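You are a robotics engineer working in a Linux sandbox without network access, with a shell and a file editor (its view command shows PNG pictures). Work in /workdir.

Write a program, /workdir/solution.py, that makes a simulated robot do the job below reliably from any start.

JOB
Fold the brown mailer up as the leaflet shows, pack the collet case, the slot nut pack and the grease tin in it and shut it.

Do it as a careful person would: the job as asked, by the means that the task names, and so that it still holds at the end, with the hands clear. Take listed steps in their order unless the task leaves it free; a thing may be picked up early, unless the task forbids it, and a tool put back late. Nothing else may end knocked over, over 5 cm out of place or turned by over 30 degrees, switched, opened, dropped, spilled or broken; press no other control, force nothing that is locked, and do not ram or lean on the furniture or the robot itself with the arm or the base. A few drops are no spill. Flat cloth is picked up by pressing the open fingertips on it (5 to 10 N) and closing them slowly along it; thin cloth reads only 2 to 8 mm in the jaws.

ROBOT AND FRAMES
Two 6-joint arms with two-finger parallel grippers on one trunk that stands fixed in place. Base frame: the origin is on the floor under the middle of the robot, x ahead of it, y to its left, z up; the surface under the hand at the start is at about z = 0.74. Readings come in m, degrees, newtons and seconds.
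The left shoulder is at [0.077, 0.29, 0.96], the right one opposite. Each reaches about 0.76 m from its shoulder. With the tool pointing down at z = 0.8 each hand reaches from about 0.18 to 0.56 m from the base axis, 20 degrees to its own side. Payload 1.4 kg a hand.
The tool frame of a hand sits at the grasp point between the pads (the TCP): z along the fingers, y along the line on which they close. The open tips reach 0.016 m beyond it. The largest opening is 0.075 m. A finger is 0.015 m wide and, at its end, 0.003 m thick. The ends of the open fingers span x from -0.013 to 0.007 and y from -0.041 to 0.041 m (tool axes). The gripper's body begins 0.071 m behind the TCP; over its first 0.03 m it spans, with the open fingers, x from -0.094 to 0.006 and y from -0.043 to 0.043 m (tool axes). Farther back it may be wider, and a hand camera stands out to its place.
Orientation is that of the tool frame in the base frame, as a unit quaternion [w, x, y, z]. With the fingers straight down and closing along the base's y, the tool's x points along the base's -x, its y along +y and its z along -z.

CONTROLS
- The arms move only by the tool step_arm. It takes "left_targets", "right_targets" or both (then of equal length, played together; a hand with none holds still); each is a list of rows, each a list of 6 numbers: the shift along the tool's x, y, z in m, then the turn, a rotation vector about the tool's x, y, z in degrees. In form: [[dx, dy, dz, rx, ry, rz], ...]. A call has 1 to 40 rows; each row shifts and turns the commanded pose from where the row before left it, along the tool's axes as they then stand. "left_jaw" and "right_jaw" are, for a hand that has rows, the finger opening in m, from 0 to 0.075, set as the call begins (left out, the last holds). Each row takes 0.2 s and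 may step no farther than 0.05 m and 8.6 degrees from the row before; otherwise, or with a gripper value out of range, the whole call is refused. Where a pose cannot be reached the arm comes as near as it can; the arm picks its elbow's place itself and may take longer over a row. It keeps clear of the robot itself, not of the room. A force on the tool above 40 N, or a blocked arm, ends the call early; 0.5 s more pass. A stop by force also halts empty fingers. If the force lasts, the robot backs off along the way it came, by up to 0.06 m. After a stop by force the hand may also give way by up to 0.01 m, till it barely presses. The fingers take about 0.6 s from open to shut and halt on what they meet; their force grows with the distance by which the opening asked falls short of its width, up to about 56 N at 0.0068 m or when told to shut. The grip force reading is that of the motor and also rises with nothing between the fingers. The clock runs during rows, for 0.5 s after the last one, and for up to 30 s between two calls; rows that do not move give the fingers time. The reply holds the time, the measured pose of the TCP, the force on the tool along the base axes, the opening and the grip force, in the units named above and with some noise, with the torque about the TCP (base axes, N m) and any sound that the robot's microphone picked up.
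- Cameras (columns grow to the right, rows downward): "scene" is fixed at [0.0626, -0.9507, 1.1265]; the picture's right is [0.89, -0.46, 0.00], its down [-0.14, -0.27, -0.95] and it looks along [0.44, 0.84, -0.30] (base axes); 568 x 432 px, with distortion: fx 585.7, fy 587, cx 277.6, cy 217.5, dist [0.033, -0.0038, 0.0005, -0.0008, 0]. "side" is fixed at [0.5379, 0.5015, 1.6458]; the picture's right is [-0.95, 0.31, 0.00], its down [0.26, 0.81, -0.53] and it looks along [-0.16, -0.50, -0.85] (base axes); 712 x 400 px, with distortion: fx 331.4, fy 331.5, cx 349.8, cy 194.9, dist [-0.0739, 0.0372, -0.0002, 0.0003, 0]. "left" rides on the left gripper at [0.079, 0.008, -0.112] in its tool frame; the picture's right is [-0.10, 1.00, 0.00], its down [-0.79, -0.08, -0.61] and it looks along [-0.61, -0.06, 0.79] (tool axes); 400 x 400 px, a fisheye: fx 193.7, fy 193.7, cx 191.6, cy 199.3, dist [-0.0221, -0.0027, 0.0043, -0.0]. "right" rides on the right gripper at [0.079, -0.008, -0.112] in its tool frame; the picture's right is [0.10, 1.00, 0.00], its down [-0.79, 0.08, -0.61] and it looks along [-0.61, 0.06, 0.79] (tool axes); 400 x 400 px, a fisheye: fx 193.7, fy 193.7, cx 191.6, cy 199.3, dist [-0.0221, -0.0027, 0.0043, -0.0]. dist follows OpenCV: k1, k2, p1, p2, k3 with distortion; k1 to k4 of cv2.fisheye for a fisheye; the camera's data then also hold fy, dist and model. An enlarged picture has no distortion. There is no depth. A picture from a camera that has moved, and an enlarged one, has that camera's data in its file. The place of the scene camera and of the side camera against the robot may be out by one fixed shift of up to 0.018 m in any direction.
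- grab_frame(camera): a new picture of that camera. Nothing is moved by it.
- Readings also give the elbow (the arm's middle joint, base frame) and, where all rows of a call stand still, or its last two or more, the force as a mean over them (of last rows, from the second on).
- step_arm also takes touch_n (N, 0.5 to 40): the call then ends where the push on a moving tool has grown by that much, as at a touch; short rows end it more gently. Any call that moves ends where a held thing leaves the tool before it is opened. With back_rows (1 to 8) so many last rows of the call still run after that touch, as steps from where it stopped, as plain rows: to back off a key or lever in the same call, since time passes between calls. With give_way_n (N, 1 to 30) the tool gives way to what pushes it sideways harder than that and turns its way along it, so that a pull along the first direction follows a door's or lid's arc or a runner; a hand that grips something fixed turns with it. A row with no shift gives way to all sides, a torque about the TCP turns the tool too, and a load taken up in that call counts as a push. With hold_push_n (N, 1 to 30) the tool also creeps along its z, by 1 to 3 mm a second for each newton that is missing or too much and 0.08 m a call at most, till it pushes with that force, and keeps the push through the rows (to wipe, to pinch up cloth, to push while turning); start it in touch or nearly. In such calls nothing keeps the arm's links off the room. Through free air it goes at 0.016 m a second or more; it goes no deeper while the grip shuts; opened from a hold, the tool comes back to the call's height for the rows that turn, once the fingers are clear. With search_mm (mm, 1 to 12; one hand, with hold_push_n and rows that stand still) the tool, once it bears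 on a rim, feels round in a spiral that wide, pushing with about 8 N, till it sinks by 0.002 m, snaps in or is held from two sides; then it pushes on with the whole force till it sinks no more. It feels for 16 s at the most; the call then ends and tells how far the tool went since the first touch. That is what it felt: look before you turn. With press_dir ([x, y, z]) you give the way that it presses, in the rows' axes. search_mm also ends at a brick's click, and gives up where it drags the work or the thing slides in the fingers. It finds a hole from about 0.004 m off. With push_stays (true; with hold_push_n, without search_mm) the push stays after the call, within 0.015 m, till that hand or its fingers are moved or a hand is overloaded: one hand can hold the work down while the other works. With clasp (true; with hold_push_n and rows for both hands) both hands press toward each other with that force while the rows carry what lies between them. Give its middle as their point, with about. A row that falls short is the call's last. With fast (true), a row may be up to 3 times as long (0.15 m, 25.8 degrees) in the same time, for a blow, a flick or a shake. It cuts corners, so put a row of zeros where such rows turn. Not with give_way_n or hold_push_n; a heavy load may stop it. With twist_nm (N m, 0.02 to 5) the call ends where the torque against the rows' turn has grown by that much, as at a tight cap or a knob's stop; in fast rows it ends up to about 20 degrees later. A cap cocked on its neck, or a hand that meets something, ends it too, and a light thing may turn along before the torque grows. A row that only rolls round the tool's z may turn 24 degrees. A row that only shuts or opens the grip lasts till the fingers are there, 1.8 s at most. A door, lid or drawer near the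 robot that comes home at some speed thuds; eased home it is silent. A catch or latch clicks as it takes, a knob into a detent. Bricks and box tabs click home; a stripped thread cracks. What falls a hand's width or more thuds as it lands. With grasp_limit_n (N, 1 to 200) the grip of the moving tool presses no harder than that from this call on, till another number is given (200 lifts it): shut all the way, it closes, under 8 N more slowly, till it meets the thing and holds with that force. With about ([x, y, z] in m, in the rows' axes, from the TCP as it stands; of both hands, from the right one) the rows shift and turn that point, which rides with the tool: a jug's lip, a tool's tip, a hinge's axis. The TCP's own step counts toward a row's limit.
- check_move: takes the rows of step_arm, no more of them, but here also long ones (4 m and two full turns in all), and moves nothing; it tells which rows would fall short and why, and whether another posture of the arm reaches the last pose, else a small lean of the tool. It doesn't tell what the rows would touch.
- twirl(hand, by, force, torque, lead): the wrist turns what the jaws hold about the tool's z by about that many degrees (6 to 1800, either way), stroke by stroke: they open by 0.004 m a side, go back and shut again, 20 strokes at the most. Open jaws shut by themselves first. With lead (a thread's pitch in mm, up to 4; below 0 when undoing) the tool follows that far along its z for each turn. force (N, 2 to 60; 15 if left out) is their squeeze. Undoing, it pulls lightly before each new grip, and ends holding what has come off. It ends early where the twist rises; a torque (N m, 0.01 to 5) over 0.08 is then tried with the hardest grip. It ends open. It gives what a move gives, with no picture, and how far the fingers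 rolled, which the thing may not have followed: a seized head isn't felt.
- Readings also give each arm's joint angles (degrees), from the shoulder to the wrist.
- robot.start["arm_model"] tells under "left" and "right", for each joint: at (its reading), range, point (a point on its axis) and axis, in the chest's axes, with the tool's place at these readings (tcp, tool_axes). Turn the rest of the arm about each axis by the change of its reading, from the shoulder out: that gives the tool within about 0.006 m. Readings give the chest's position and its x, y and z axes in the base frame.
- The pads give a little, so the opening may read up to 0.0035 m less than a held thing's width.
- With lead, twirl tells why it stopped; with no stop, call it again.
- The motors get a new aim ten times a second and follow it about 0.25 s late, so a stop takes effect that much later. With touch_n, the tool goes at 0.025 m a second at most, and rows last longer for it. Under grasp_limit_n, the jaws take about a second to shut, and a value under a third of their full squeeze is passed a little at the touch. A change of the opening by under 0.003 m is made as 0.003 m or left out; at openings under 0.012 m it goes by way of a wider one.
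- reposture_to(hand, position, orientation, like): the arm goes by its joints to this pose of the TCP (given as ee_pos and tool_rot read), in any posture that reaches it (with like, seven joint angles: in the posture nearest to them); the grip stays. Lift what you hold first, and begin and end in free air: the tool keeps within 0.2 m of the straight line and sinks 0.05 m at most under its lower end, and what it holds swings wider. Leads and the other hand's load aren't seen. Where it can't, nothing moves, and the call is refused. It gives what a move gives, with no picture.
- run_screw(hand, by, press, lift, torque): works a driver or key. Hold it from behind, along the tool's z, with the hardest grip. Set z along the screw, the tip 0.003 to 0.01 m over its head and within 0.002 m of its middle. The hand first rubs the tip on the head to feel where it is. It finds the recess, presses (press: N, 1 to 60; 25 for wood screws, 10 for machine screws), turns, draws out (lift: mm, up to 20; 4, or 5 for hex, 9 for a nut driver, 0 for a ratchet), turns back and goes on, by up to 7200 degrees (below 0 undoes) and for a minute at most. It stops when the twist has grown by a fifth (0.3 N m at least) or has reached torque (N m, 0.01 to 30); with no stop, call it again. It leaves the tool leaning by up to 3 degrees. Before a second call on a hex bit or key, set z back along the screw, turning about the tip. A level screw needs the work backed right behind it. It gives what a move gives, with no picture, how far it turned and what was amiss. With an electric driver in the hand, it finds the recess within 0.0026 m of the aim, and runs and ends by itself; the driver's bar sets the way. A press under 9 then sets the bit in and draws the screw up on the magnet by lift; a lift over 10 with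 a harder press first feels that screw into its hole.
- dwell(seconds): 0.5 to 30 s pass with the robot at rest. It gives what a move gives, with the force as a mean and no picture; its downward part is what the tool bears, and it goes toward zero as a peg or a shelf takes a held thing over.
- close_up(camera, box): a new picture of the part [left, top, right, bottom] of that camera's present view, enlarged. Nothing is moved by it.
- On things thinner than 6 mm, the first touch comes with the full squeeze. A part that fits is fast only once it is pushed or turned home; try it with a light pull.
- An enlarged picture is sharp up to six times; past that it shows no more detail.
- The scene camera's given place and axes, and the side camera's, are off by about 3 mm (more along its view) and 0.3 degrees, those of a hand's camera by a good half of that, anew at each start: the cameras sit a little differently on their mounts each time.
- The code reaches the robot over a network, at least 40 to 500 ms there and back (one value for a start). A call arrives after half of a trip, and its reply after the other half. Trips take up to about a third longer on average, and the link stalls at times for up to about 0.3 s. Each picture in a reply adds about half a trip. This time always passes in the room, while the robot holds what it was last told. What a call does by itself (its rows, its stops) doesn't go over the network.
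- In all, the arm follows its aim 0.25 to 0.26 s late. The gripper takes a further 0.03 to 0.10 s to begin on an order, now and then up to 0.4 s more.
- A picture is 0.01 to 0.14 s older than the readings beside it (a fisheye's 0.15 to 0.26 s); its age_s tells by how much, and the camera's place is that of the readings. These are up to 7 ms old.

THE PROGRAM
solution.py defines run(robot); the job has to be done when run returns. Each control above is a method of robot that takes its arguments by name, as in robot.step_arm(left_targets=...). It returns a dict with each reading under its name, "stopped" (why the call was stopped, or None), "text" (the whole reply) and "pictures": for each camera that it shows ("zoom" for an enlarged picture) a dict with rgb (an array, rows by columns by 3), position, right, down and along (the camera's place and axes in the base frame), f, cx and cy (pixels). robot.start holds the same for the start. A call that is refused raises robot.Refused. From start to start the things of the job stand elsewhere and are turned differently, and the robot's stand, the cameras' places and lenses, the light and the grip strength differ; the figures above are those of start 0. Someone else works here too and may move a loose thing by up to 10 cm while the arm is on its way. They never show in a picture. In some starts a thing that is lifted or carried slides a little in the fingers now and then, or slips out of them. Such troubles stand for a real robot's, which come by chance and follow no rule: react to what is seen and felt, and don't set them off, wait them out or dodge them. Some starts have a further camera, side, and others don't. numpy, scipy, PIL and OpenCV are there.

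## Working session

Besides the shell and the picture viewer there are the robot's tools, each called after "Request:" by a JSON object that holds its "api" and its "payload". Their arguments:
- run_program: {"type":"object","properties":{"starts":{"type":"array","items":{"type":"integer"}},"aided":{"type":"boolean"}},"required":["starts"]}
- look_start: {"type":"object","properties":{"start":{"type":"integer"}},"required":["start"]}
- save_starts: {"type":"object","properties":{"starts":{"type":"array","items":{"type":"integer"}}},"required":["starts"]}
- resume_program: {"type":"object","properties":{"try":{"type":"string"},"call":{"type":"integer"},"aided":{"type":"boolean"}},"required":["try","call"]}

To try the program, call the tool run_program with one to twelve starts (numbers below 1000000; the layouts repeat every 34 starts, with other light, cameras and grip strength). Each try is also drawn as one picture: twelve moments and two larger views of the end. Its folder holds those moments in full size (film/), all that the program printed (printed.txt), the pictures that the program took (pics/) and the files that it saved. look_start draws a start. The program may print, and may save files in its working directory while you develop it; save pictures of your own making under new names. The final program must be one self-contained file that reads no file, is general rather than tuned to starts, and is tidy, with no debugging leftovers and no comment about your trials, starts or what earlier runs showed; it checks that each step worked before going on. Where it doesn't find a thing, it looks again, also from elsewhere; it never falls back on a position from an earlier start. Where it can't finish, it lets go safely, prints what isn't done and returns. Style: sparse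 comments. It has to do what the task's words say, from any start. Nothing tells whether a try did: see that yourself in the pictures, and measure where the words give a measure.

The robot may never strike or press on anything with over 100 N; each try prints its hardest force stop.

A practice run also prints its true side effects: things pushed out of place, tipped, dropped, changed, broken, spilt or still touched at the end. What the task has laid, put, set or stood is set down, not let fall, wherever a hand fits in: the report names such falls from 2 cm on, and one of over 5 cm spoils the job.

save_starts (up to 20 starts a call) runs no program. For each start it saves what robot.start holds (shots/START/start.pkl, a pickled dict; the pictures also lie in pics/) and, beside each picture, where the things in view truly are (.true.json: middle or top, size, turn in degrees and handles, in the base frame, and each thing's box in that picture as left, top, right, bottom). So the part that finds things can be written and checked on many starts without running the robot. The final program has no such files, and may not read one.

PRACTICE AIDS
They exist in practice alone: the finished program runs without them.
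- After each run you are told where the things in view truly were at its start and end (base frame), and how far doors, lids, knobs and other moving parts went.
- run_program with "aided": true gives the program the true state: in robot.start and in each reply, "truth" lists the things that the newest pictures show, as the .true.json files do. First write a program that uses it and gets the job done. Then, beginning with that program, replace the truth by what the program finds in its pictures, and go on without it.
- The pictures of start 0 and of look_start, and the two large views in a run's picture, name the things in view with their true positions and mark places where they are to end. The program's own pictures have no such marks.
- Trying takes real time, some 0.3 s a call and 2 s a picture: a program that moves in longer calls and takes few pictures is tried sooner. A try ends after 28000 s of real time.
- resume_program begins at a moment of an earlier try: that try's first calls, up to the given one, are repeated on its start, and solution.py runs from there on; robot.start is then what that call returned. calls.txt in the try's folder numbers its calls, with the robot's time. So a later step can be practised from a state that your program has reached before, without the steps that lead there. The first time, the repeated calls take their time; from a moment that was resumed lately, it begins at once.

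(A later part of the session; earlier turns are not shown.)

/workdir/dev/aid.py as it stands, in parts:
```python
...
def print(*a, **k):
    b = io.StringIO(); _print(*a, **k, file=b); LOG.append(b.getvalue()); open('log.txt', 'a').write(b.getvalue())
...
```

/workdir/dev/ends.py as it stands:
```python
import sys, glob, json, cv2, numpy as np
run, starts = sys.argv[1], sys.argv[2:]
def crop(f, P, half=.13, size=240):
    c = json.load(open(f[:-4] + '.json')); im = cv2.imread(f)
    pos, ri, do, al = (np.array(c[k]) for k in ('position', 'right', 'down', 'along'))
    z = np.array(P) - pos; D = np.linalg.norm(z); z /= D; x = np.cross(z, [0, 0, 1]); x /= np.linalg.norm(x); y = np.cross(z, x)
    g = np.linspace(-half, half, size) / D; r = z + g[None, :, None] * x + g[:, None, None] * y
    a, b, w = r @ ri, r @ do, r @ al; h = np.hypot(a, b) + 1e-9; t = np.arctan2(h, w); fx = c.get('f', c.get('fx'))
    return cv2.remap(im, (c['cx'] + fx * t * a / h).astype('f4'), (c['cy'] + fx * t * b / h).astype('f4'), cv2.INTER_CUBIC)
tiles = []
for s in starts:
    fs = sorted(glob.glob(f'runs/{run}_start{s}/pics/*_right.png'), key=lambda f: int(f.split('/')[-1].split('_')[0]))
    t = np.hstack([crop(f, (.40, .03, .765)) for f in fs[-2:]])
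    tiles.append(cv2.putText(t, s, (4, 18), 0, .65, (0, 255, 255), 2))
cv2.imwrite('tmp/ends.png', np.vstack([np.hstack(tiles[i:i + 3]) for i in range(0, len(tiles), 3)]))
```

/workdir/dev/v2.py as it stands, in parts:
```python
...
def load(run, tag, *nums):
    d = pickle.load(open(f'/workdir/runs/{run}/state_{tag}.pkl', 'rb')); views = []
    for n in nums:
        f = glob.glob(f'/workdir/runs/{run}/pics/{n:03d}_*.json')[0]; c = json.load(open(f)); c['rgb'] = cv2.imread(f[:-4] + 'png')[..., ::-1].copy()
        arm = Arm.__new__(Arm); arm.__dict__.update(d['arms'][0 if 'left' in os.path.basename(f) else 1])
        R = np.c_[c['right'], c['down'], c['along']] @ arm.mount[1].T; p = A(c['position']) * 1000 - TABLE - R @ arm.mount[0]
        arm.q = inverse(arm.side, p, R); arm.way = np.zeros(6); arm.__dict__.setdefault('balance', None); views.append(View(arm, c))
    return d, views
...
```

```bash
cd /workdir; cat > dev/leaf.py <<'E'
import sys, glob, json
for s in map(int, sys.argv[1:]):
    out = None
    for f in glob.glob(f'shots/{s % 34}/**/*.true.json', recursive=True):
        d = json.load(open(f)); d = d if isinstance(d, list) else next(v for v in d.values() if isinstance(v, list))
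        for t in d:
            if t.get('name') == 'leaflet': out = (t['centre'], t['yaw'])
    print(s, s % 34, out)
E
python3 dev/leaf.py 648 650 651 652 653 654 655 656 659 663 664 668; python3 dev/ends.py 183 $(seq 660 670) 670; python3 - <<'E'
import glob, cv2, numpy as np
rows=[]
for s in (664, 668):
    fs=sorted(glob.glob(f'runs/183_start{s}/film/*.png')); rows.append(np.hstack([cv2.resize(cv2.imread(f),(480,360)) for f in (fs[0],fs[-1])]))
cv2.imwrite('tmp/a.png', np.vstack(rows))
E
```

```text
648 2 None
650 4 None
651 5 None
652 6 None
653 7 None
654 8 None
655 9 None
656 10 None
659 13 None
663 17 None
664 18 None
668 22 None
```

View /workdir/tmp/ends.png

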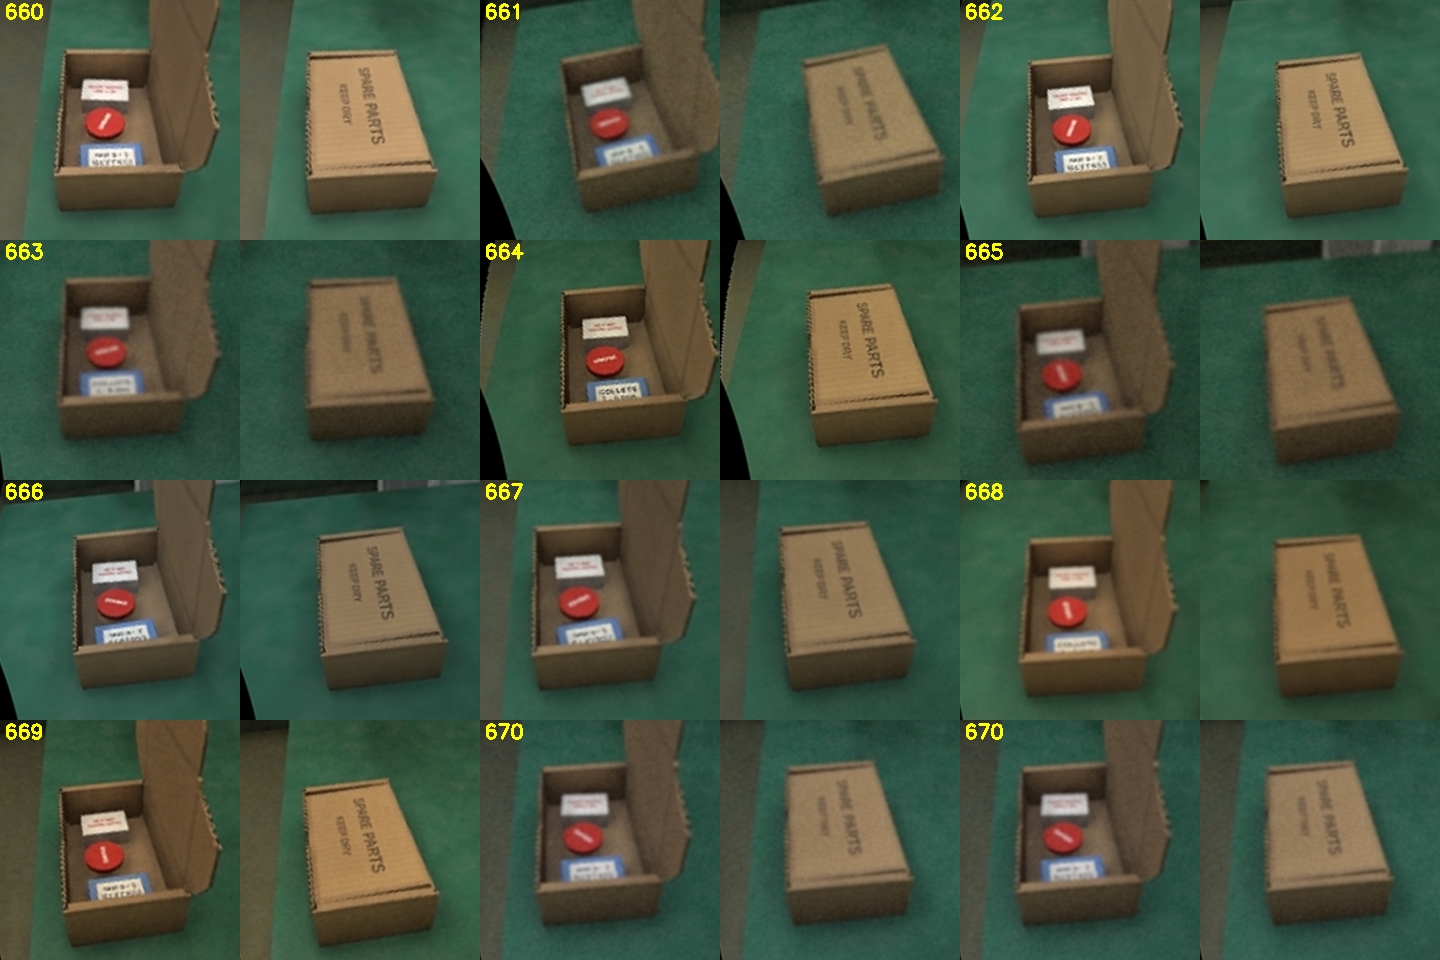

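View /workdir/tmp/a.png

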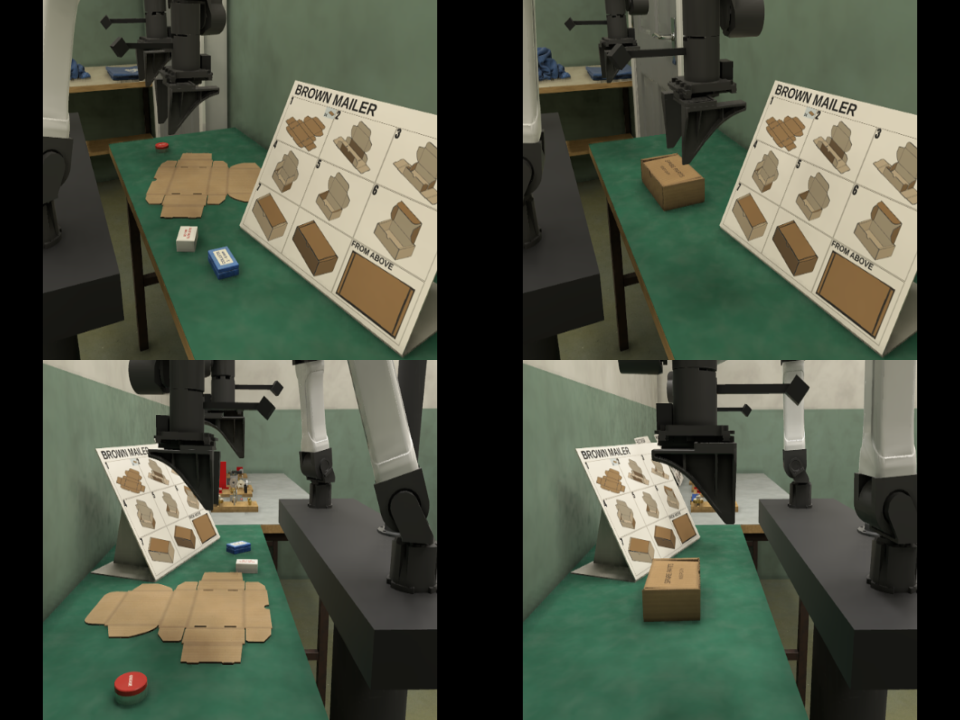

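Request:
{"api": "run_program", "payload": {"starts": [671,672,673,674,675,676,677,678,679,680,681]}}

```text
start 671: the program ran to its end; ended at 1200 s after 850 calls; force stops 0; side effects: none; picture: runs/184_start671/film.png
truly, at the start (base frame, m): brown mailer middle [0.367, -0.035, 0.741], turned -25.0 degrees; collet case middle [0.222, -0.348, 0.75], turned -17.0 degrees; brown mailer inside top [0.369, -0.031, 0.743], turned -25.0 degrees; slot nut pack middle [0.253, -0.206, 0.751], turned -170.0 degrees; grease tin middle [0.238, 0.28, 0.749], turned -63.0 degrees; brown mailer left outer wall middle [0.259, 0.017, 0.741], turned to -0.0 degrees (shut 90.0, open 0.0); brown mailer left wall top middle [0.232, 0.029, 0.741], turned to 0.0 degrees (shut 90.0, open 0.0); brown mailer left back ear middle [0.299, 0.085, 0.741], turned to 0.0 degrees (shut 90.0, open 0.0); brown mailer left inner wall middle [0.206, 0.042, 0.741], turned to 0.0 degrees (shut 90.0, open 0.0); brown mailer left front ear middle [0.231, -0.058, 0.741], turned to -0.0 degrees (shut 90.0, open 0.0); brown mailer left lid wing middle [0.345, 0.154, 0.741], turned to 0.0 degrees (shut 90.0, open 0.0); brown mailer back wall middle [0.402, 0.038, 0.741], turned to -0.0 degrees (shut 90.0, open 0.0); brown mailer front wall middle [0.333, -0.107, 0.741], turned to 0.0 degrees (shut 90.0, open 0.0); brown mailer lid middle [0.436, 0.109, 0.741], turned to -0.0 degrees (shut 90.0, open 0.0); brown mailer right front ear middle [0.436, -0.155, 0.741], turned to -0.0 degrees (shut 90.0, open 0.0); brown mailer tuck flap middle [0.468, 0.177, 0.741], turned to -0.0 degrees (shut 90.0, open 0.0)
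truly, at the end (base frame, m): brown mailer middle [0.379, 0.069, 0.741], turned -90.0 degrees; collet case middle [0.222, -0.348, 0.75], turned -17.0 degrees; brown mailer inside top [0.383, 0.069, 0.743], turned -90.0 degrees; slot nut pack middle [0.253, -0.206, 0.751], turned -170.0 degrees; grease tin middle [0.238, 0.28, 0.749], turned -63.0 degrees; brown mailer left inner wall middle [0.378, 0.248, 0.742], turned to -0.2 degrees (shut 90.0, open 0.0); leaflet middle [0.46, -0.486, 0.873], turned -103.0 degrees; brown mailer left front ear middle [0.341, 0.16, 0.772], turned to 86.8 degrees (shut 90.0, open 0.0); brown mailer left wall top middle [0.378, 0.219, 0.742], turned to -0.0 degrees (shut 90.0, open 0.0); brown mailer left outer wall middle [0.378, 0.189, 0.742], turned to 0.7 degrees (shut 90.0, open 0.0); brown mailer left lid wing middle [0.488, 0.17, 0.832], turned to -0.2 degrees (shut 90.0, open 0.0); brown mailer left back ear middle [0.426, 0.164, 0.775], turned to 77.7 degrees (shut 90.0, open 0.0); brown mailer right inner wall middle [0.379, -0.11, 0.742], turned to -0.1 degrees (shut 90.0, open 0.0); brown mailer front wall middle [0.318, 0.069, 0.767], turned to 74.8 degrees (shut 90.0, open 0.0); brown mailer lid middle [0.488, 0.069, 0.832], turned to 0.0 degrees (shut 90.0, open 0.0); brown mailer right wall top middle [0.379, -0.081, 0.742], turned to 0.1 degrees (shut 90.0, open 0.0)
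truly, parts that move: brown mailer left outer wall turns from 90 (shut) to 0 (open) degrees: -0 at the start, -0 to 0.9 on the way, 0.7 at the end; brown mailer left wall top turns from 90 (shut) to 0 (open) degrees: 0 at the start, -0.5 to 0.1 on the way, -0 at the end; brown mailer left back ear turns from 90 (shut) to 0 (open) degrees: 0 at the start, -4.7 to 131.8 on the way, 77.7 at the end; brown mailer left inner wall turns from 90 (shut) to 0 (open) degrees: 0 at the start, -0.4 to 0 on the way, -0.2 at the end; brown mailer left front ear turns from 90 (shut) to 0 (open) degrees: -0 at the start, -5.2 to 146.6 on the way, 86.8 at the end; brown mailer left lid wing turns from 90 (shut) to 0 (open) degrees: 0 at the start, -5.9 to 35.7 on the way, -0.2 at the end; brown mailer back wall turns from 90 (shut) to 0 (open) degrees: -0 at the start, -0.1 to 81.9 on the way, 58.7 at the end; brown mailer front wall turns from 90 (shut) to 0 (open) degrees: 0 at the start, 0 to 139.9 on the way, 74.8 at the end
 something outside); the commanded pose is now the measured one
setting the walls upright: the left hand is not where it was sent
setting the walls upright: stopped in row 19 (left hand): the arm was blocked (forearm on something outside); the commanded pose is now the measured one
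setting the walls upright: stopped in row 19 (left hand): the arm was blocked (forearm on something outside); the commanded pose is now the measured one
setting the walls upright: stopped in row 19 (left hand): the arm was blocked (forearm on something outside); the commanded pose is now the measured one
setting the walls upright: stopped in row 14 (left hand): the arm was blocked; the commanded pose is now the measured one
setting the walls upright: stopped in row 19 (left hand): the arm was blocked (forearm on something outside); the commanded pose is now the measured one
setting the walls upright: stopped in row 19 (left hand): the arm was blocked (forearm on something outside); the commanded pose is now the measured one
setting the walls upright: stopped in row 19 (left hand): the arm was blocked (forearm on something outside); the commanded pose is now the measured one
setting the walls upright: stopped in row 19 (left hand): the arm was blocked (forearm on something outside); the commanded pose is now the measured one
setting the walls upright: stopped in row 19 (left hand): the arm was blocked (forearm on something outside); the commanded pose is now the measured one
setting the walls upright: stopped in row 19 (left hand): the arm was blocked (forearm on something outside); the commanded pose is now the measured one
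setting the walls upright: stopped in row 19 (left hand): the arm was blocked (forearm on something outside); the commanded pose is now the measured one
setting the walls upright: stopped in row 15 (left hand): the arm was blocked; the commanded pose is now the measured one
setting the walls upright: stopped in row 19 (left hand): the arm was blocked (forearm on something outside); the commanded pose is now the measured one
setting the walls upright: stopped in row 19 (left hand): the arm was blocked (forearm on something outside); the commanded pose is now the measured one
setting the walls upright: stopped in row 19 (left hand): the arm was blocked (forearm on something outside); the commanded pose is now the measured one
Stopped: the ears do not stay folded in. Not done: folding the ears in, rolling the side walls in, packing the things, shutting the lid.

start 672: the program ran to its end; ended at 954 s after 835 calls; force stops 0; side effects: none; picture: runs/184_start672/film.png
truly, at the start (base frame, m): brown mailer middle [0.385, 0.098, 0.741], turned -134.0 degrees; collet case middle [0.434, -0.309, 0.75], turned 35.0 degrees; brown mailer inside top [0.388, 0.096, 0.743], turned -134.0 degrees; slot nut pack middle [0.397, -0.187, 0.751], turned 177.0 degrees; grease tin middle [0.376, 0.295, 0.749], turned 112.0 degrees; brown mailer right back ear middle [0.364, -0.038, 0.741], turned to 0.0 degrees (shut 90.0, open 0.0); brown mailer right inner wall middle [0.262, -0.031, 0.741], turned to 0.0 degrees (shut 90.0, open 0.0); brown mailer right wall top middle [0.282, -0.01, 0.741], turned to 0.0 degrees (shut 90.0, open 0.0); brown mailer right lid wing middle [0.432, -0.086, 0.741], turned to 0.0 degrees (shut 90.0, open 0.0); brown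 mailer right outer wall middle [0.302, 0.012, 0.741], turned to -0.0 degrees (shut 90.0, open 0.0); brown mailer front wall middle [0.327, 0.154, 0.741], turned to 0.0 degrees (shut 90.0, open 0.0); brown mailer right front ear middle [0.25, 0.071, 0.741], turned to -0.0 degrees (shut 90.0, open 0.0); brown mailer back wall middle [0.444, 0.043, 0.741], turned to -0.0 degrees (shut 90.0, open 0.0); brown mailer left front ear middle [0.406, 0.235, 0.741], turned to -0.0 degrees (shut 90.0, open 0.0); brown mailer lid middle [0.501, -0.012, 0.741], turned to -0.0 degrees (shut 90.0, open 0.0); brown mailer left outer wall middle [0.468, 0.185, 0.741], turned to -0.0 degrees (shut 90.0, open 0.0)
truly, at the end (base frame, m): brown mailer middle [0.407, 0.031, 0.741], turned -91.0 degrees; collet case middle [0.405, -0.023, 0.753], turned -2.0 degrees; brown mailer inside top [0.411, 0.031, 0.743], turned -91.0 degrees; slot nut pack middle [0.401, 0.084, 0.754], turned 176.0 degrees; grease tin middle [0.396, 0.032, 0.752], turned 116.0 degrees; brown mailer left wall top middle [0.409, 0.122, 0.794], turned to 93.6 degrees (shut 90.0, open 0.0); brown mailer left front ear middle [0.378, 0.122, 0.767], turned to 89.5 degrees (shut 90.0, open 0.0); brown mailer left outer wall middle [0.409, 0.125, 0.768], turned to 89.5 degrees (shut 90.0, open 0.0); brown mailer left lid wing middle [0.409, 0.114, 0.773], turned to 88.7 degrees (shut 90.0, open 0.0); brown mailer left inner wall middle [0.409, 0.118, 0.768], turned to 85.7 degrees (shut 90.0, open 0.0); brown mailer left back ear middle [0.439, 0.121, 0.766], turned to 89.5 degrees (shut 90.0, open 0.0); brown mailer right wall top middle [0.406, -0.059, 0.794], turned to 93.3 degrees (shut 90.0, open 0.0); brown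 mailer right front ear middle [0.375, -0.058, 0.767], turned to 89.5 degrees (shut 90.0, open 0.0); brown mailer right outer wall middle [0.406, -0.062, 0.768], turned to 89.5 degrees (shut 90.0, open 0.0); leaflet middle [0.621, -0.427, 0.873], turned -93.0 degrees; brown mailer lid middle [0.408, 0.031, 0.792], turned to 91.1 degrees (shut 90.0, open 0.0)
truly, parts that move: brown mailer right back ear turns from 90 (shut) to 0 (open) degrees: 0 at the start, -4.1 to 132.8 on the way, 89.5 at the end; brown mailer right inner wall turns from 90 (shut) to 0 (open) degrees: 0 at the start, 0 to 110.3 on the way, 86 at the end; brown mailer right wall top turns from 90 (shut) to 0 (open) degrees: 0 at the start, 0 to 95 on the way, 93.3 at the end; brown mailer right lid wing turns from 90 (shut) to 0 (open) degrees: 0 at the start, 0 to 91.5 on the way, 88.7 at the end; brown mailer right outer wall turns from 90 (shut) to 0 (open) degrees: -0 at the start, -0 to 90.5 on the way, 89.5 at the end; brown mailer front wall turns from 90 (shut) to 0 (open) degrees: 0 at the start, 0 to 139.2 on the way, 89.1 at the end; brown mailer right front ear turns from 90 (shut) to 0 (open) degrees: -0 at the start, -9.4 to 142.1 on the way, 89.5 at the end; brown mailer back wall turns from 90 (shut) to 0 (open) degrees: -0 at the start, -0 to 91.5 on the way, 91.4 at the end
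The mailer is folded, packed and shut.

start 673: the program ran to its end; ended at 1055 s after 870 calls; force stops 1, the hardest at 40 N; side effects: none; picture: runs/184_start673/film.png
truly, at the start (base frame, m): brown mailer middle [0.358, 0.118, 0.741], turned -72.0 degrees; collet case middle [0.443, -0.135, 0.75], turned -24.0 degrees; brown mailer inside top [0.362, 0.119, 0.743], turned -72.0 degrees; slot nut pack middle [0.323, -0.162, 0.751], turned 126.0 degrees; grease tin middle [0.3, 0.427, 0.749], turned -115.0 degrees; brown mailer left wall top middle [0.313, 0.261, 0.741], turned to 0.0 degrees (shut 90.0, open 0.0); brown mailer left outer wall middle [0.322, 0.233, 0.741], turned to -0.0 degrees (shut 90.0, open 0.0); brown mailer right front ear middle [0.317, -0.014, 0.741], turned to -0.0 degrees (shut 90.0, open 0.0); brown mailer left inner wall middle [0.304, 0.289, 0.741], turned to 0.0 degrees (shut 90.0, open 0.0); brown mailer left back ear middle [0.399, 0.25, 0.741], turned to 0.0 degrees (shut 90.0, open 0.0); brown mailer left front ear middle [0.248, 0.202, 0.741], turned to -0.0 degrees (shut 90.0, open 0.0); brown mailer front wall middle [0.282, 0.094, 0.741], turned to 0.0 degrees (shut 90.0, open 0.0); brown mailer right outer wall middle [0.395, 0.004, 0.741], turned to -0.0 degrees (shut 90.0, open 0.0); brown mailer right wall top middle [0.404, -0.025, 0.741], turned to 0.0 degrees (shut 90.0, open 0.0); brown mailer left lid wing middle [0.48, 0.263, 0.741], turned to 0.0 degrees (shut 90.0, open 0.0); brown mailer right inner wall middle [0.413, -0.052, 0.741], turned to 0.0 degrees (shut 90.0, open 0.0)
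truly, at the end (base frame, m): brown mailer middle [0.401, 0.026, 0.741], turned -88.0 degrees; collet case middle [0.403, -0.031, 0.753], turned 5.0 degrees; brown mailer inside top [0.405, 0.026, 0.743], turned -88.0 degrees; slot nut pack middle [0.398, 0.079, 0.754], turned -177.0 degrees; grease tin middle [0.39, 0.026, 0.752], turned -73.0 degrees; brown mailer left wall top middle [0.398, 0.116, 0.794], turned to 92.9 degrees (shut 90.0, open 0.0); brown mailer left front ear middle [0.368, 0.115, 0.767], turned to 89.5 degrees (shut 90.0, open 0.0); brown mailer left outer wall middle [0.398, 0.12, 0.768], turned to 89.5 degrees (shut 90.0, open 0.0); brown mailer left lid wing middle [0.399, 0.109, 0.773], turned to 88.8 degrees (shut 90.0, open 0.0); brown mailer left inner wall middle [0.399, 0.113, 0.768], turned to 86.3 degrees (shut 90.0, open 0.0); brown mailer left back ear middle [0.428, 0.117, 0.766], turned to 89.5 degrees (shut 90.0, open 0.0); leaflet middle [0.594, -0.397, 0.873], turned -90.0 degrees; brown mailer right wall top middle [0.404, -0.064, 0.794], turned to 93.5 degrees (shut 90.0, open 0.0); brown mailer right front ear middle [0.374, -0.065, 0.767], turned to 89.5 degrees (shut 90.0, open 0.0); brown mailer right outer wall middle [0.405, -0.067, 0.768], turned to 89.5 degrees (shut 90.0, open 0.0); brown mailer right inner wall middle [0.404, -0.06, 0.768], turned to 85.7 degrees (shut 90.0, open 0.0)
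truly, parts that move: brown mailer left wall top turns from 90 (shut) to 0 (open) degrees: 0 at the start, -0.4 to 98.7 on the way, 92.9 at the end; brown mailer left outer wall turns from 90 (shut) to 0 (open) degrees: -0 at the start, -0.6 to 90.7 on the way, 89.5 at the end; brown mailer right front ear turns from 90 (shut) to 0 (open) degrees: -0 at the start, -10.1 to 143.5 on the way, 89.5 at the end; brown mailer left inner wall turns from 90 (shut) to 0 (open) degrees: 0 at the start, -0.3 to 109.4 on the way, 86.3 at the end; brown mailer left back ear turns from 90 (shut) to 0 (open) degrees: 0 at the start, -5.2 to 137.3 on the way, 89.5 at the end; brown mailer left front ear turns from 90 (shut) to 0 (open) degrees: -0 at the start, -5.4 to 144.2 on the way, 89.5 at the end; brown mailer front wall turns from 90 (shut) to 0 (open) degrees: 0 at the start, 0 to 139.5 on the way, 89.3 at the end; brown mailer right outer wall turns from 90 (shut) to 0 (open) degrees: -0 at the start, -0.3 to 90.5 on the way, 89.5 at the end
carrying the collet case: stopped in row 6 (right hand): the held thing left the tool; the commanded pose is now the measured one
shutting the lid: stopped in row 3 (right hand): the force on the tool passed its limit at 40 N (the readings are from after the stop); the commanded pose is now the measured one
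The mailer is folded, packed and shut.

start 674: the program ran to its end; ended at 1312 s after 997 calls; force stops 0; side effects: none; picture: runs/184_start674/film.png
truly, at the start (base frame, m): brown mailer middle [0.368, 0.209, 0.741], turned 56.0 degrees; collet case middle [0.41, -0.128, 0.75], turned 136.0 degrees; brown mailer inside top [0.364, 0.211, 0.743], turned 56.0 degrees; slot nut pack middle [0.299, -0.048, 0.751], turned 150.0 degrees; grease tin middle [0.238, 0.478, 0.749], turned 173.0 degrees; brown mailer right back ear middle [0.367, 0.347, 0.741], turned to 0.0 degrees (shut 90.0, open 0.0); brown mailer back wall middle [0.301, 0.254, 0.741], turned to -0.0 degrees (shut 90.0, open 0.0); brown mailer right lid wing middle [0.293, 0.383, 0.741], turned to 0.0 degrees (shut 90.0, open 0.0); brown mailer left inner wall middle [0.266, 0.061, 0.741], turned to 0.0 degrees (shut 90.0, open 0.0); brown mailer lid middle [0.236, 0.299, 0.741], turned to -0.0 degrees (shut 90.0, open 0.0); brown mailer left wall top middle [0.283, 0.085, 0.741], turned to 0.0 degrees (shut 90.0, open 0.0); brown mailer right outer wall middle [0.436, 0.307, 0.741], turned to -0.0 degrees (shut 90.0, open 0.0); brown mailer left outer wall middle [0.3, 0.11, 0.741], turned to -0.0 degrees (shut 90.0, open 0.0); brown mailer left front ear middle [0.369, 0.07, 0.741], turned to -0.0 degrees (shut 90.0, open 0.0); brown mailer right wall top middle [0.453, 0.332, 0.741], turned to 0.0 degrees (shut 90.0, open 0.0); brown mailer tuck flap middle [0.174, 0.341, 0.741], turned to -0.0 degrees (shut 90.0, open 0.0)
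truly, at the end (base frame, m): brown mailer middle [0.401, 0.034, 0.741], turned -89.0 degrees; collet case middle [0.399, -0.015, 0.753], turned 1.0 degrees; brown mailer inside top [0.405, 0.034, 0.743], turned -89.0 degrees; slot nut pack middle [0.4, 0.09, 0.754], turned 176.0 degrees; grease tin middle [0.385, 0.038, 0.752], turned 53.0 degrees; brown mailer left wall top middle [0.399, 0.125, 0.794], turned to 93.0 degrees (shut 90.0, open 0.0); leaflet middle [0.566, -0.358, 0.873], turned -89.0 degrees; brown mailer left front ear middle [0.368, 0.124, 0.767], turned to 89.5 degrees (shut 90.0, open 0.0); brown mailer left outer wall middle [0.399, 0.128, 0.768], turned to 89.5 degrees (shut 90.0, open 0.0); brown mailer left lid wing middle [0.399, 0.117, 0.773], turned to 88.7 degrees (shut 90.0, open 0.0); brown mailer left inner wall middle [0.399, 0.121, 0.768], turned to 86.3 degrees (shut 90.0, open 0.0); brown mailer left back ear middle [0.429, 0.125, 0.766], turned to 89.5 degrees (shut 90.0, open 0.0); brown mailer right wall top middle [0.403, -0.056, 0.794], turned to 93.6 degrees (shut 90.0, open 0.0); brown mailer right front ear middle [0.372, -0.056, 0.767], turned to 89.5 degrees (shut 90.0, open 0.0); brown mailer right outer wall middle [0.403, -0.059, 0.768], turned to 89.5 degrees (shut 90.0, open 0.0); brown mailer right inner wall middle [0.403, -0.052, 0.768], turned to 85.6 degrees (shut 90.0, open 0.0)
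truly, parts that move: brown mailer right back ear turns from 90 (shut) to 0 (open) degrees: 0 at the start, -0.8 to 136.3 on the way, 89.5 at the end; brown mailer back wall turns from 90 (shut) to 0 (open) degrees: -0 at the start, -0 to 91.5 on the way, 91.4 at the end; brown mailer right lid wing turns from 90 (shut) to 0 (open) degrees: 0 at the start, -0.1 to 91.5 on the way, 88.7 at the end; brown mailer left inner wall turns from 90 (shut) to 0 (open) degrees: 0 at the start, -0.2 to 107 on the way, 86.3 at the end; brown mailer lid turns from 90 (shut) to 0 (open) degrees: -0 at the start, -1.2 to 91.1 on the way, 91.1 at the end; brown mailer left wall top turns from 90 (shut) to 0 (open) degrees: 0 at the start, -0.2 to 98.6 on the way, 93 at the end; brown mailer right outer wall turns from 90 (shut) to 0 (open) degrees: -0 at the start, -0.1 to 90.5 on the way, 89.5 at the end; brown mailer left outer wall turns from 90 (shut) to 0 (open) degrees: -0 at the start, -2.2 to 90.7 on the way, 89.5 at the end
bringing the mailer into place: a finger slips off the edge
bringing the mailer into place: the left hand is not where it was sent
bringing the mailer into place: a finger slips off the edge
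The mailer is folded, packed and shut.

start 675: the program ran to its end; ended at 1049 s after 925 calls; force stops 0; side effects: none; picture: runs/184_start675/film.png
truly, at the start (base frame, m): brown mailer middle [0.377, 0.004, 0.741], turned -114.0 degrees; collet case middle [0.439, -0.248, 0.75], turned -118.0 degrees; brown mailer inside top [0.381, 0.002, 0.743], turned -114.0 degrees; slot nut pack middle [0.344, -0.27, 0.751], turned -30.0 degrees; grease tin middle [0.379, 0.264, 0.749], turned -1.0 degrees; brown mailer right inner wall middle [0.305, -0.16, 0.741], turned to 0.0 degrees (shut 90.0, open 0.0); brown mailer left front ear middle [0.351, 0.139, 0.741], turned to -0.0 degrees (shut 90.0, open 0.0); brown mailer front wall middle [0.304, 0.036, 0.741], turned to 0.0 degrees (shut 90.0, open 0.0); brown mailer right wall top middle [0.317, -0.133, 0.741], turned to 0.0 degrees (shut 90.0, open 0.0); brown mailer right outer wall middle [0.329, -0.106, 0.741], turned to -0.0 degrees (shut 90.0, open 0.0); brown mailer right back ear middle [0.404, -0.132, 0.741], turned to 0.0 degrees (shut 90.0, open 0.0); brown mailer left outer wall middle [0.426, 0.114, 0.741], turned to -0.0 degrees (shut 90.0, open 0.0); brown mailer left wall top middle [0.438, 0.141, 0.741], turned to 0.0 degrees (shut 90.0, open 0.0); brown mailer left inner wall middle [0.45, 0.168, 0.741], turned to 0.0 degrees (shut 90.0, open 0.0); brown mailer right front ear middle [0.259, -0.068, 0.741], turned to -0.0 degrees (shut 90.0, open 0.0); brown mailer right lid wing middle [0.484, -0.154, 0.741], turned to 0.0 degrees (shut 90.0, open 0.0)
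truly, at the end (base frame, m): brown mailer middle [0.4, 0.025, 0.741], turned -91.0 degrees; collet case middle [0.4, -0.028, 0.753], turned -177.0 degrees; brown mailer inside top [0.404, 0.025, 0.743], turned -91.0 degrees; slot nut pack middle [0.396, 0.079, 0.754], turned -4.0 degrees; brown mailer left wall top middle [0.402, 0.115, 0.794], turned to 93.7 degrees (shut 90.0, open 0.0); brown mailer left front ear middle [0.371, 0.116, 0.767], turned to 89.5 degrees (shut 90.0, open 0.0); brown mailer left outer wall middle [0.402, 0.118, 0.768], turned to 89.5 degrees (shut 90.0, open 0.0); brown mailer left lid wing middle [0.401, 0.107, 0.773], turned to 88.7 degrees (shut 90.0, open 0.0); brown mailer left inner wall middle [0.401, 0.111, 0.768], turned to 85.6 degrees (shut 90.0, open 0.0); brown mailer left back ear middle [0.431, 0.115, 0.766], turned to 89.5 degrees (shut 90.0, open 0.0); brown mailer right wall top middle [0.399, -0.065, 0.794], turned to 93.1 degrees (shut 90.0, open 0.0); brown mailer right front ear middle [0.368, -0.065, 0.767], turned to 89.5 degrees (shut 90.0, open 0.0); brown mailer right outer wall middle [0.399, -0.069, 0.768], turned to 89.5 degrees (shut 90.0, open 0.0); brown mailer lid middle [0.4, 0.025, 0.792], turned to 91.1 degrees (shut 90.0, open 0.0); brown mailer right inner wall middle [0.399, -0.062, 0.768], turned to 86.1 degrees (shut 90.0, open 0.0); brown mailer front wall middle [0.346, 0.026, 0.768], turned to 89.1 degrees (shut 90.0, open 0.0)
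truly, parts that move: brown mailer right inner wall turns from 90 (shut) to 0 (open) degrees: 0 at the start, -0.1 to 112.3 on the way, 86.1 at the end; brown mailer left front ear turns from 90 (shut) to 0 (open) degrees: -0 at the start, -4.9 to 143.9 on the way, 89.5 at the end; brown mailer front wall turns from 90 (shut) to 0 (open) degrees: 0 at the start, 0 to 139.2 on the way, 89.1 at the end; brown mailer right wall top turns from 90 (shut) to 0 (open) degrees: 0 at the start, -0.2 to 94.8 on the way, 93.1 at the end; brown mailer right outer wall turns from 90 (shut) to 0 (open) degrees: -0 at the start, -0.1 to 90.5 on the way, 89.5 at the end; brown mailer right back ear turns from 90 (shut) to 0 (open) degrees: 0 at the start, -1.2 to 135.2 on the way, 89.5 at the end; brown mailer left outer wall turns from 90 (shut) to 0 (open) degrees: -0 at the start, -3.3 to 90.5 on the way, 89.5 at the end; brown mailer left wall top turns from 90 (shut) to 0 (open) degrees: 0 at the start, -0.2 to 98.6 on the way, 93.7 at the end
raising the front wall: the finger slips off the edge
raising the back wall: the finger slips off the edge
The mailer is folded, packed and shut.

start 676: the program ran to its end; ended at 973 s after 794 calls; force stops 0; side effects: none; picture: runs/184_start676/film.png
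truly, at the start (base frame, m): brown mailer middle [0.414, -0.024, 0.741], turned -75.0 degrees; collet case middle [0.446, -0.271, 0.75], turned -7.0 degrees; brown mailer inside top [0.417, -0.023, 0.743], turned -75.0 degrees; slot nut pack middle [0.618, -0.183, 0.751], turned 167.0 degrees; grease tin middle [0.639, 0.202, 0.749], turned -146.0 degrees; brown mailer left front ear middle [0.307, 0.065, 0.741], turned to -0.0 degrees (shut 90.0, open 0.0); brown mailer right front ear middle [0.367, -0.154, 0.741], turned to -0.0 degrees (shut 90.0, open 0.0); brown mailer left outer wall middle [0.382, 0.092, 0.741], turned to -0.0 degrees (shut 90.0, open 0.0); brown mailer left wall top middle [0.374, 0.121, 0.741], turned to 0.0 degrees (shut 90.0, open 0.0); brown mailer left inner wall middle [0.367, 0.149, 0.741], turned to 0.0 degrees (shut 90.0, open 0.0); brown mailer right wall top middle [0.453, -0.169, 0.741], turned to 0.0 degrees (shut 90.0, open 0.0); brown mailer right outer wall middle [0.445, -0.14, 0.741], turned to -0.0 degrees (shut 90.0, open 0.0); brown mailer right inner wall middle [0.46, -0.197, 0.741], turned to 0.0 degrees (shut 90.0, open 0.0); brown mailer front wall middle [0.336, -0.045, 0.741], turned to 0.0 degrees (shut 90.0, open 0.0); brown mailer left back ear middle [0.46, 0.106, 0.741], turned to 0.0 degrees (shut 90.0, open 0.0); brown mailer back wall middle [0.491, -0.003, 0.741], turned to -0.0 degrees (shut 90.0, open 0.0)
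truly, at the end (base frame, m): brown mailer middle [0.397, 0.026, 0.741], turned -87.0 degrees; collet case middle [0.395, -0.027, 0.753], turned 8.0 degrees; brown mailer inside top [0.401, 0.026, 0.743], turned -87.0 degrees; slot nut pack middle [0.388, 0.08, 0.754], turned -178.0 degrees; grease tin middle [0.385, 0.027, 0.752], turned -144.0 degrees; brown mailer left wall top middle [0.393, 0.116, 0.794], turned to 93.5 degrees (shut 90.0, open 0.0); brown mailer left front ear middle [0.362, 0.114, 0.767], turned to 89.5 degrees (shut 90.0, open 0.0); brown mailer left outer wall middle [0.393, 0.119, 0.768], turned to 89.5 degrees (shut 90.0, open 0.0); brown mailer left lid wing middle [0.393, 0.108, 0.773], turned to 88.7 degrees (shut 90.0, open 0.0); brown mailer left inner wall middle [0.393, 0.112, 0.768], turned to 85.8 degrees (shut 90.0, open 0.0); brown mailer left back ear middle [0.423, 0.117, 0.766], turned to 89.5 degrees (shut 90.0, open 0.0); brown mailer right wall top middle [0.401, -0.064, 0.794], turned to 93.4 degrees (shut 90.0, open 0.0); brown mailer right front ear middle [0.371, -0.066, 0.767], turned to 89.5 degrees (shut 90.0, open 0.0); brown mailer right outer wall middle [0.402, -0.067, 0.768], turned to 89.5 degrees (shut 90.0, open 0.0); brown mailer right inner wall middle [0.401, -0.06, 0.768], turned to 85.9 degrees (shut 90.0, open 0.0); brown mailer right lid wing middle [0.401, -0.056, 0.773], turned to 88.7 degrees (shut 90.0, open 0.0)
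truly, parts that move: brown mailer left front ear turns from 90 (shut) to 0 (open) degrees: -0 at the start, -6.4 to 147.2 on the way, 89.5 at the end; brown mailer right front ear turns from 90 (shut) to 0 (open) degrees: -0 at the start, -9.7 to 144.4 on the way, 89.5 at the end; brown mailer left outer wall turns from 90 (shut) to 0 (open) degrees: -0 at the start, -2.4 to 90.5 on the way, 89.5 at the end; brown mailer left wall top turns from 90 (shut) to 0 (open) degrees: 0 at the start, -0.2 to 95 on the way, 93.5 at the end; brown mailer left inner wall turns from 90 (shut) to 0 (open) degrees: 0 at the start, -0.1 to 99.2 on the way, 85.8 at the end; brown mailer right wall top turns from 90 (shut) to 0 (open) degrees: 0 at the start, -0.2 to 95 on the way, 93.4 at the end; brown mailer right outer wall turns from 90 (shut) to 0 (open) degrees: -0 at the start, -0 to 90.5 on the way, 89.5 at the end; brown mailer right inner wall turns from 90 (shut) to 0 (open) degrees: 0 at the start, -0.1 to 109 on the way, 85.9 at the end
The mailer is folded, packed and shut.

start 677: the program ran to its end; ended at 979 s after 880 calls; force stops 0; side effects: none; picture: runs/184_start677/film.png
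truly, at the start (base frame, m): brown mailer middle [0.413, 0.152, 0.741], turned 2.0 degrees; collet case middle [0.283, -0.217, 0.75], turned 105.0 degrees; brown mailer inside top [0.413, 0.156, 0.743], turned 2.0 degrees; slot nut pack middle [0.461, -0.067, 0.751], turned -178.0 degrees; grease tin middle [0.29, 0.496, 0.749], turned -119.0 degrees; brown mailer left front ear middle [0.303, 0.068, 0.741], turned to -0.0 degrees (shut 90.0, open 0.0); brown mailer left lid wing middle [0.306, 0.308, 0.741], turned to 0.0 degrees (shut 90.0, open 0.0); brown mailer left back ear middle [0.297, 0.227, 0.741], turned to 0.0 degrees (shut 90.0, open 0.0); brown mailer back wall middle [0.41, 0.233, 0.741], turned to -0.0 degrees (shut 90.0, open 0.0); brown mailer lid middle [0.407, 0.312, 0.741], turned to -0.0 degrees (shut 90.0, open 0.0); brown mailer left wall top middle [0.264, 0.146, 0.741], turned to 0.0 degrees (shut 90.0, open 0.0); brown mailer left outer wall middle [0.293, 0.147, 0.741], turned to -0.0 degrees (shut 90.0, open 0.0); brown mailer left inner wall middle [0.234, 0.145, 0.741], turned to 0.0 degrees (shut 90.0, open 0.0); brown mailer front wall middle [0.417, 0.072, 0.741], turned to 0.0 degrees (shut 90.0, open 0.0); brown mailer tuck flap middle [0.404, 0.387, 0.741], turned to -0.0 degrees (shut 90.0, open 0.0); brown mailer right lid wing middle [0.508, 0.317, 0.741], turned to 0.0 degrees (shut 90.0, open 0.0)
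truly, at the end (base frame, m): brown mailer middle [0.406, 0.03, 0.741], turned -91.0 degrees; collet case middle [0.398, -0.02, 0.753], turned -2.0 degrees; slot nut pack middle [0.401, 0.078, 0.754], turned 176.0 degrees; grease tin middle [0.401, 0.026, 0.752], turned 160.0 degrees; brown mailer left wall top middle [0.407, 0.121, 0.794], turned to 93.6 degrees (shut 90.0, open 0.0); leaflet middle [0.561, -0.362, 0.873], turned -92.0 degrees; brown mailer left front ear middle [0.376, 0.121, 0.767], turned to 89.5 degrees (shut 90.0, open 0.0); brown mailer left outer wall middle [0.407, 0.124, 0.768], turned to 89.5 degrees (shut 90.0, open 0.0); brown mailer left lid wing middle [0.407, 0.113, 0.773], turned to 88.7 degrees (shut 90.0, open 0.0); brown mailer left inner wall middle [0.407, 0.117, 0.768], turned to 85.6 degrees (shut 90.0, open 0.0); brown mailer left back ear middle [0.437, 0.12, 0.766], turned to 89.5 degrees (shut 90.0, open 0.0); brown mailer right wall top middle [0.405, -0.06, 0.794], turned to 93.8 degrees (shut 90.0, open 0.0); brown mailer right front ear middle [0.374, -0.059, 0.767], turned to 89.5 degrees (shut 90.0, open 0.0); brown mailer right outer wall middle [0.405, -0.063, 0.768], turned to 89.5 degrees (shut 90.0, open 0.0); brown mailer right inner wall middle [0.405, -0.056, 0.768], turned to 85.4 degrees (shut 90.0, open 0.0); brown mailer right lid wing middle [0.405, -0.052, 0.773], turned to 88.7 degrees (shut 90.0, open 0.0)
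truly, parts that move: brown mailer left front ear turns from 90 (shut) to 0 (open) degrees: -0 at the start, -5.8 to 143.2 on the way, 89.5 at the end; brown mailer left lid wing turns from 90 (shut) to 0 (open) degrees: 0 at the start, -6.9 to 92.8 on the way, 88.7 at the end; brown mailer left back ear turns from 90 (shut) to 0 (open) degrees: 0 at the start, -4.4 to 137.7 on the way, 89.5 at the end; brown mailer back wall turns from 90 (shut) to 0 (open) degrees: -0 at the start, -0 to 91.5 on the way, 91.4 at the end; brown mailer lid turns from 90 (shut) to 0 (open) degrees: -0 at the start, -0.5 to 91.1 on the way, 91.1 at the end; brown mailer left wall top turns from 90 (shut) to 0 (open) degrees: 0 at the start, -0.5 to 98.7 on the way, 93.6 at the end; brown mailer left outer wall turns from 90 (shut) to 0 (open) degrees: -0 at the start, -4.4 to 90.7 on the way, 89.5 at the end; brown mailer left inner wall turns from 90 (shut) to 0 (open) degrees: 0 at the start, -0.4 to 107.6 on the way, 85.6 at the end
The mailer is folded, packed and shut.

start 678: the program ran to its end; ended at 930 s after 753 calls; force stops 0; side effects: none; picture: runs/184_start678/film.png
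truly, at the start (base frame, m): brown mailer middle [0.42, 0.022, 0.741], turned -68.0 degrees; collet case middle [0.411, -0.319, 0.75], turned 84.0 degrees; brown mailer inside top [0.424, 0.023, 0.743], turned -68.0 degrees; slot nut pack middle [0.32, -0.344, 0.751], turned 93.0 degrees; grease tin middle [0.485, 0.312, 0.749], turned 114.0 degrees; brown mailer right front ear middle [0.39, -0.113, 0.741], turned to -0.0 degrees (shut 90.0, open 0.0); brown mailer left front ear middle [0.304, 0.097, 0.741], turned to -0.0 degrees (shut 90.0, open 0.0); brown mailer front wall middle [0.346, -0.009, 0.741], turned to 0.0 degrees (shut 90.0, open 0.0); brown mailer left outer wall middle [0.375, 0.133, 0.741], turned to -0.0 degrees (shut 90.0, open 0.0); brown mailer left wall top middle [0.363, 0.16, 0.741], turned to 0.0 degrees (shut 90.0, open 0.0); brown mailer right outer wall middle [0.466, -0.089, 0.741], turned to -0.0 degrees (shut 90.0, open 0.0); brown mailer left inner wall middle [0.352, 0.187, 0.741], turned to 0.0 degrees (shut 90.0, open 0.0); brown mailer right wall top middle [0.478, -0.117, 0.741], turned to 0.0 degrees (shut 90.0, open 0.0); brown mailer right inner wall middle [0.489, -0.144, 0.741], turned to 0.0 degrees (shut 90.0, open 0.0); brown mailer left back ear middle [0.45, 0.157, 0.741], turned to 0.0 degrees (shut 90.0, open 0.0); brown mailer right back ear middle [0.537, -0.053, 0.741], turned to 0.0 degrees (shut 90.0, open 0.0)
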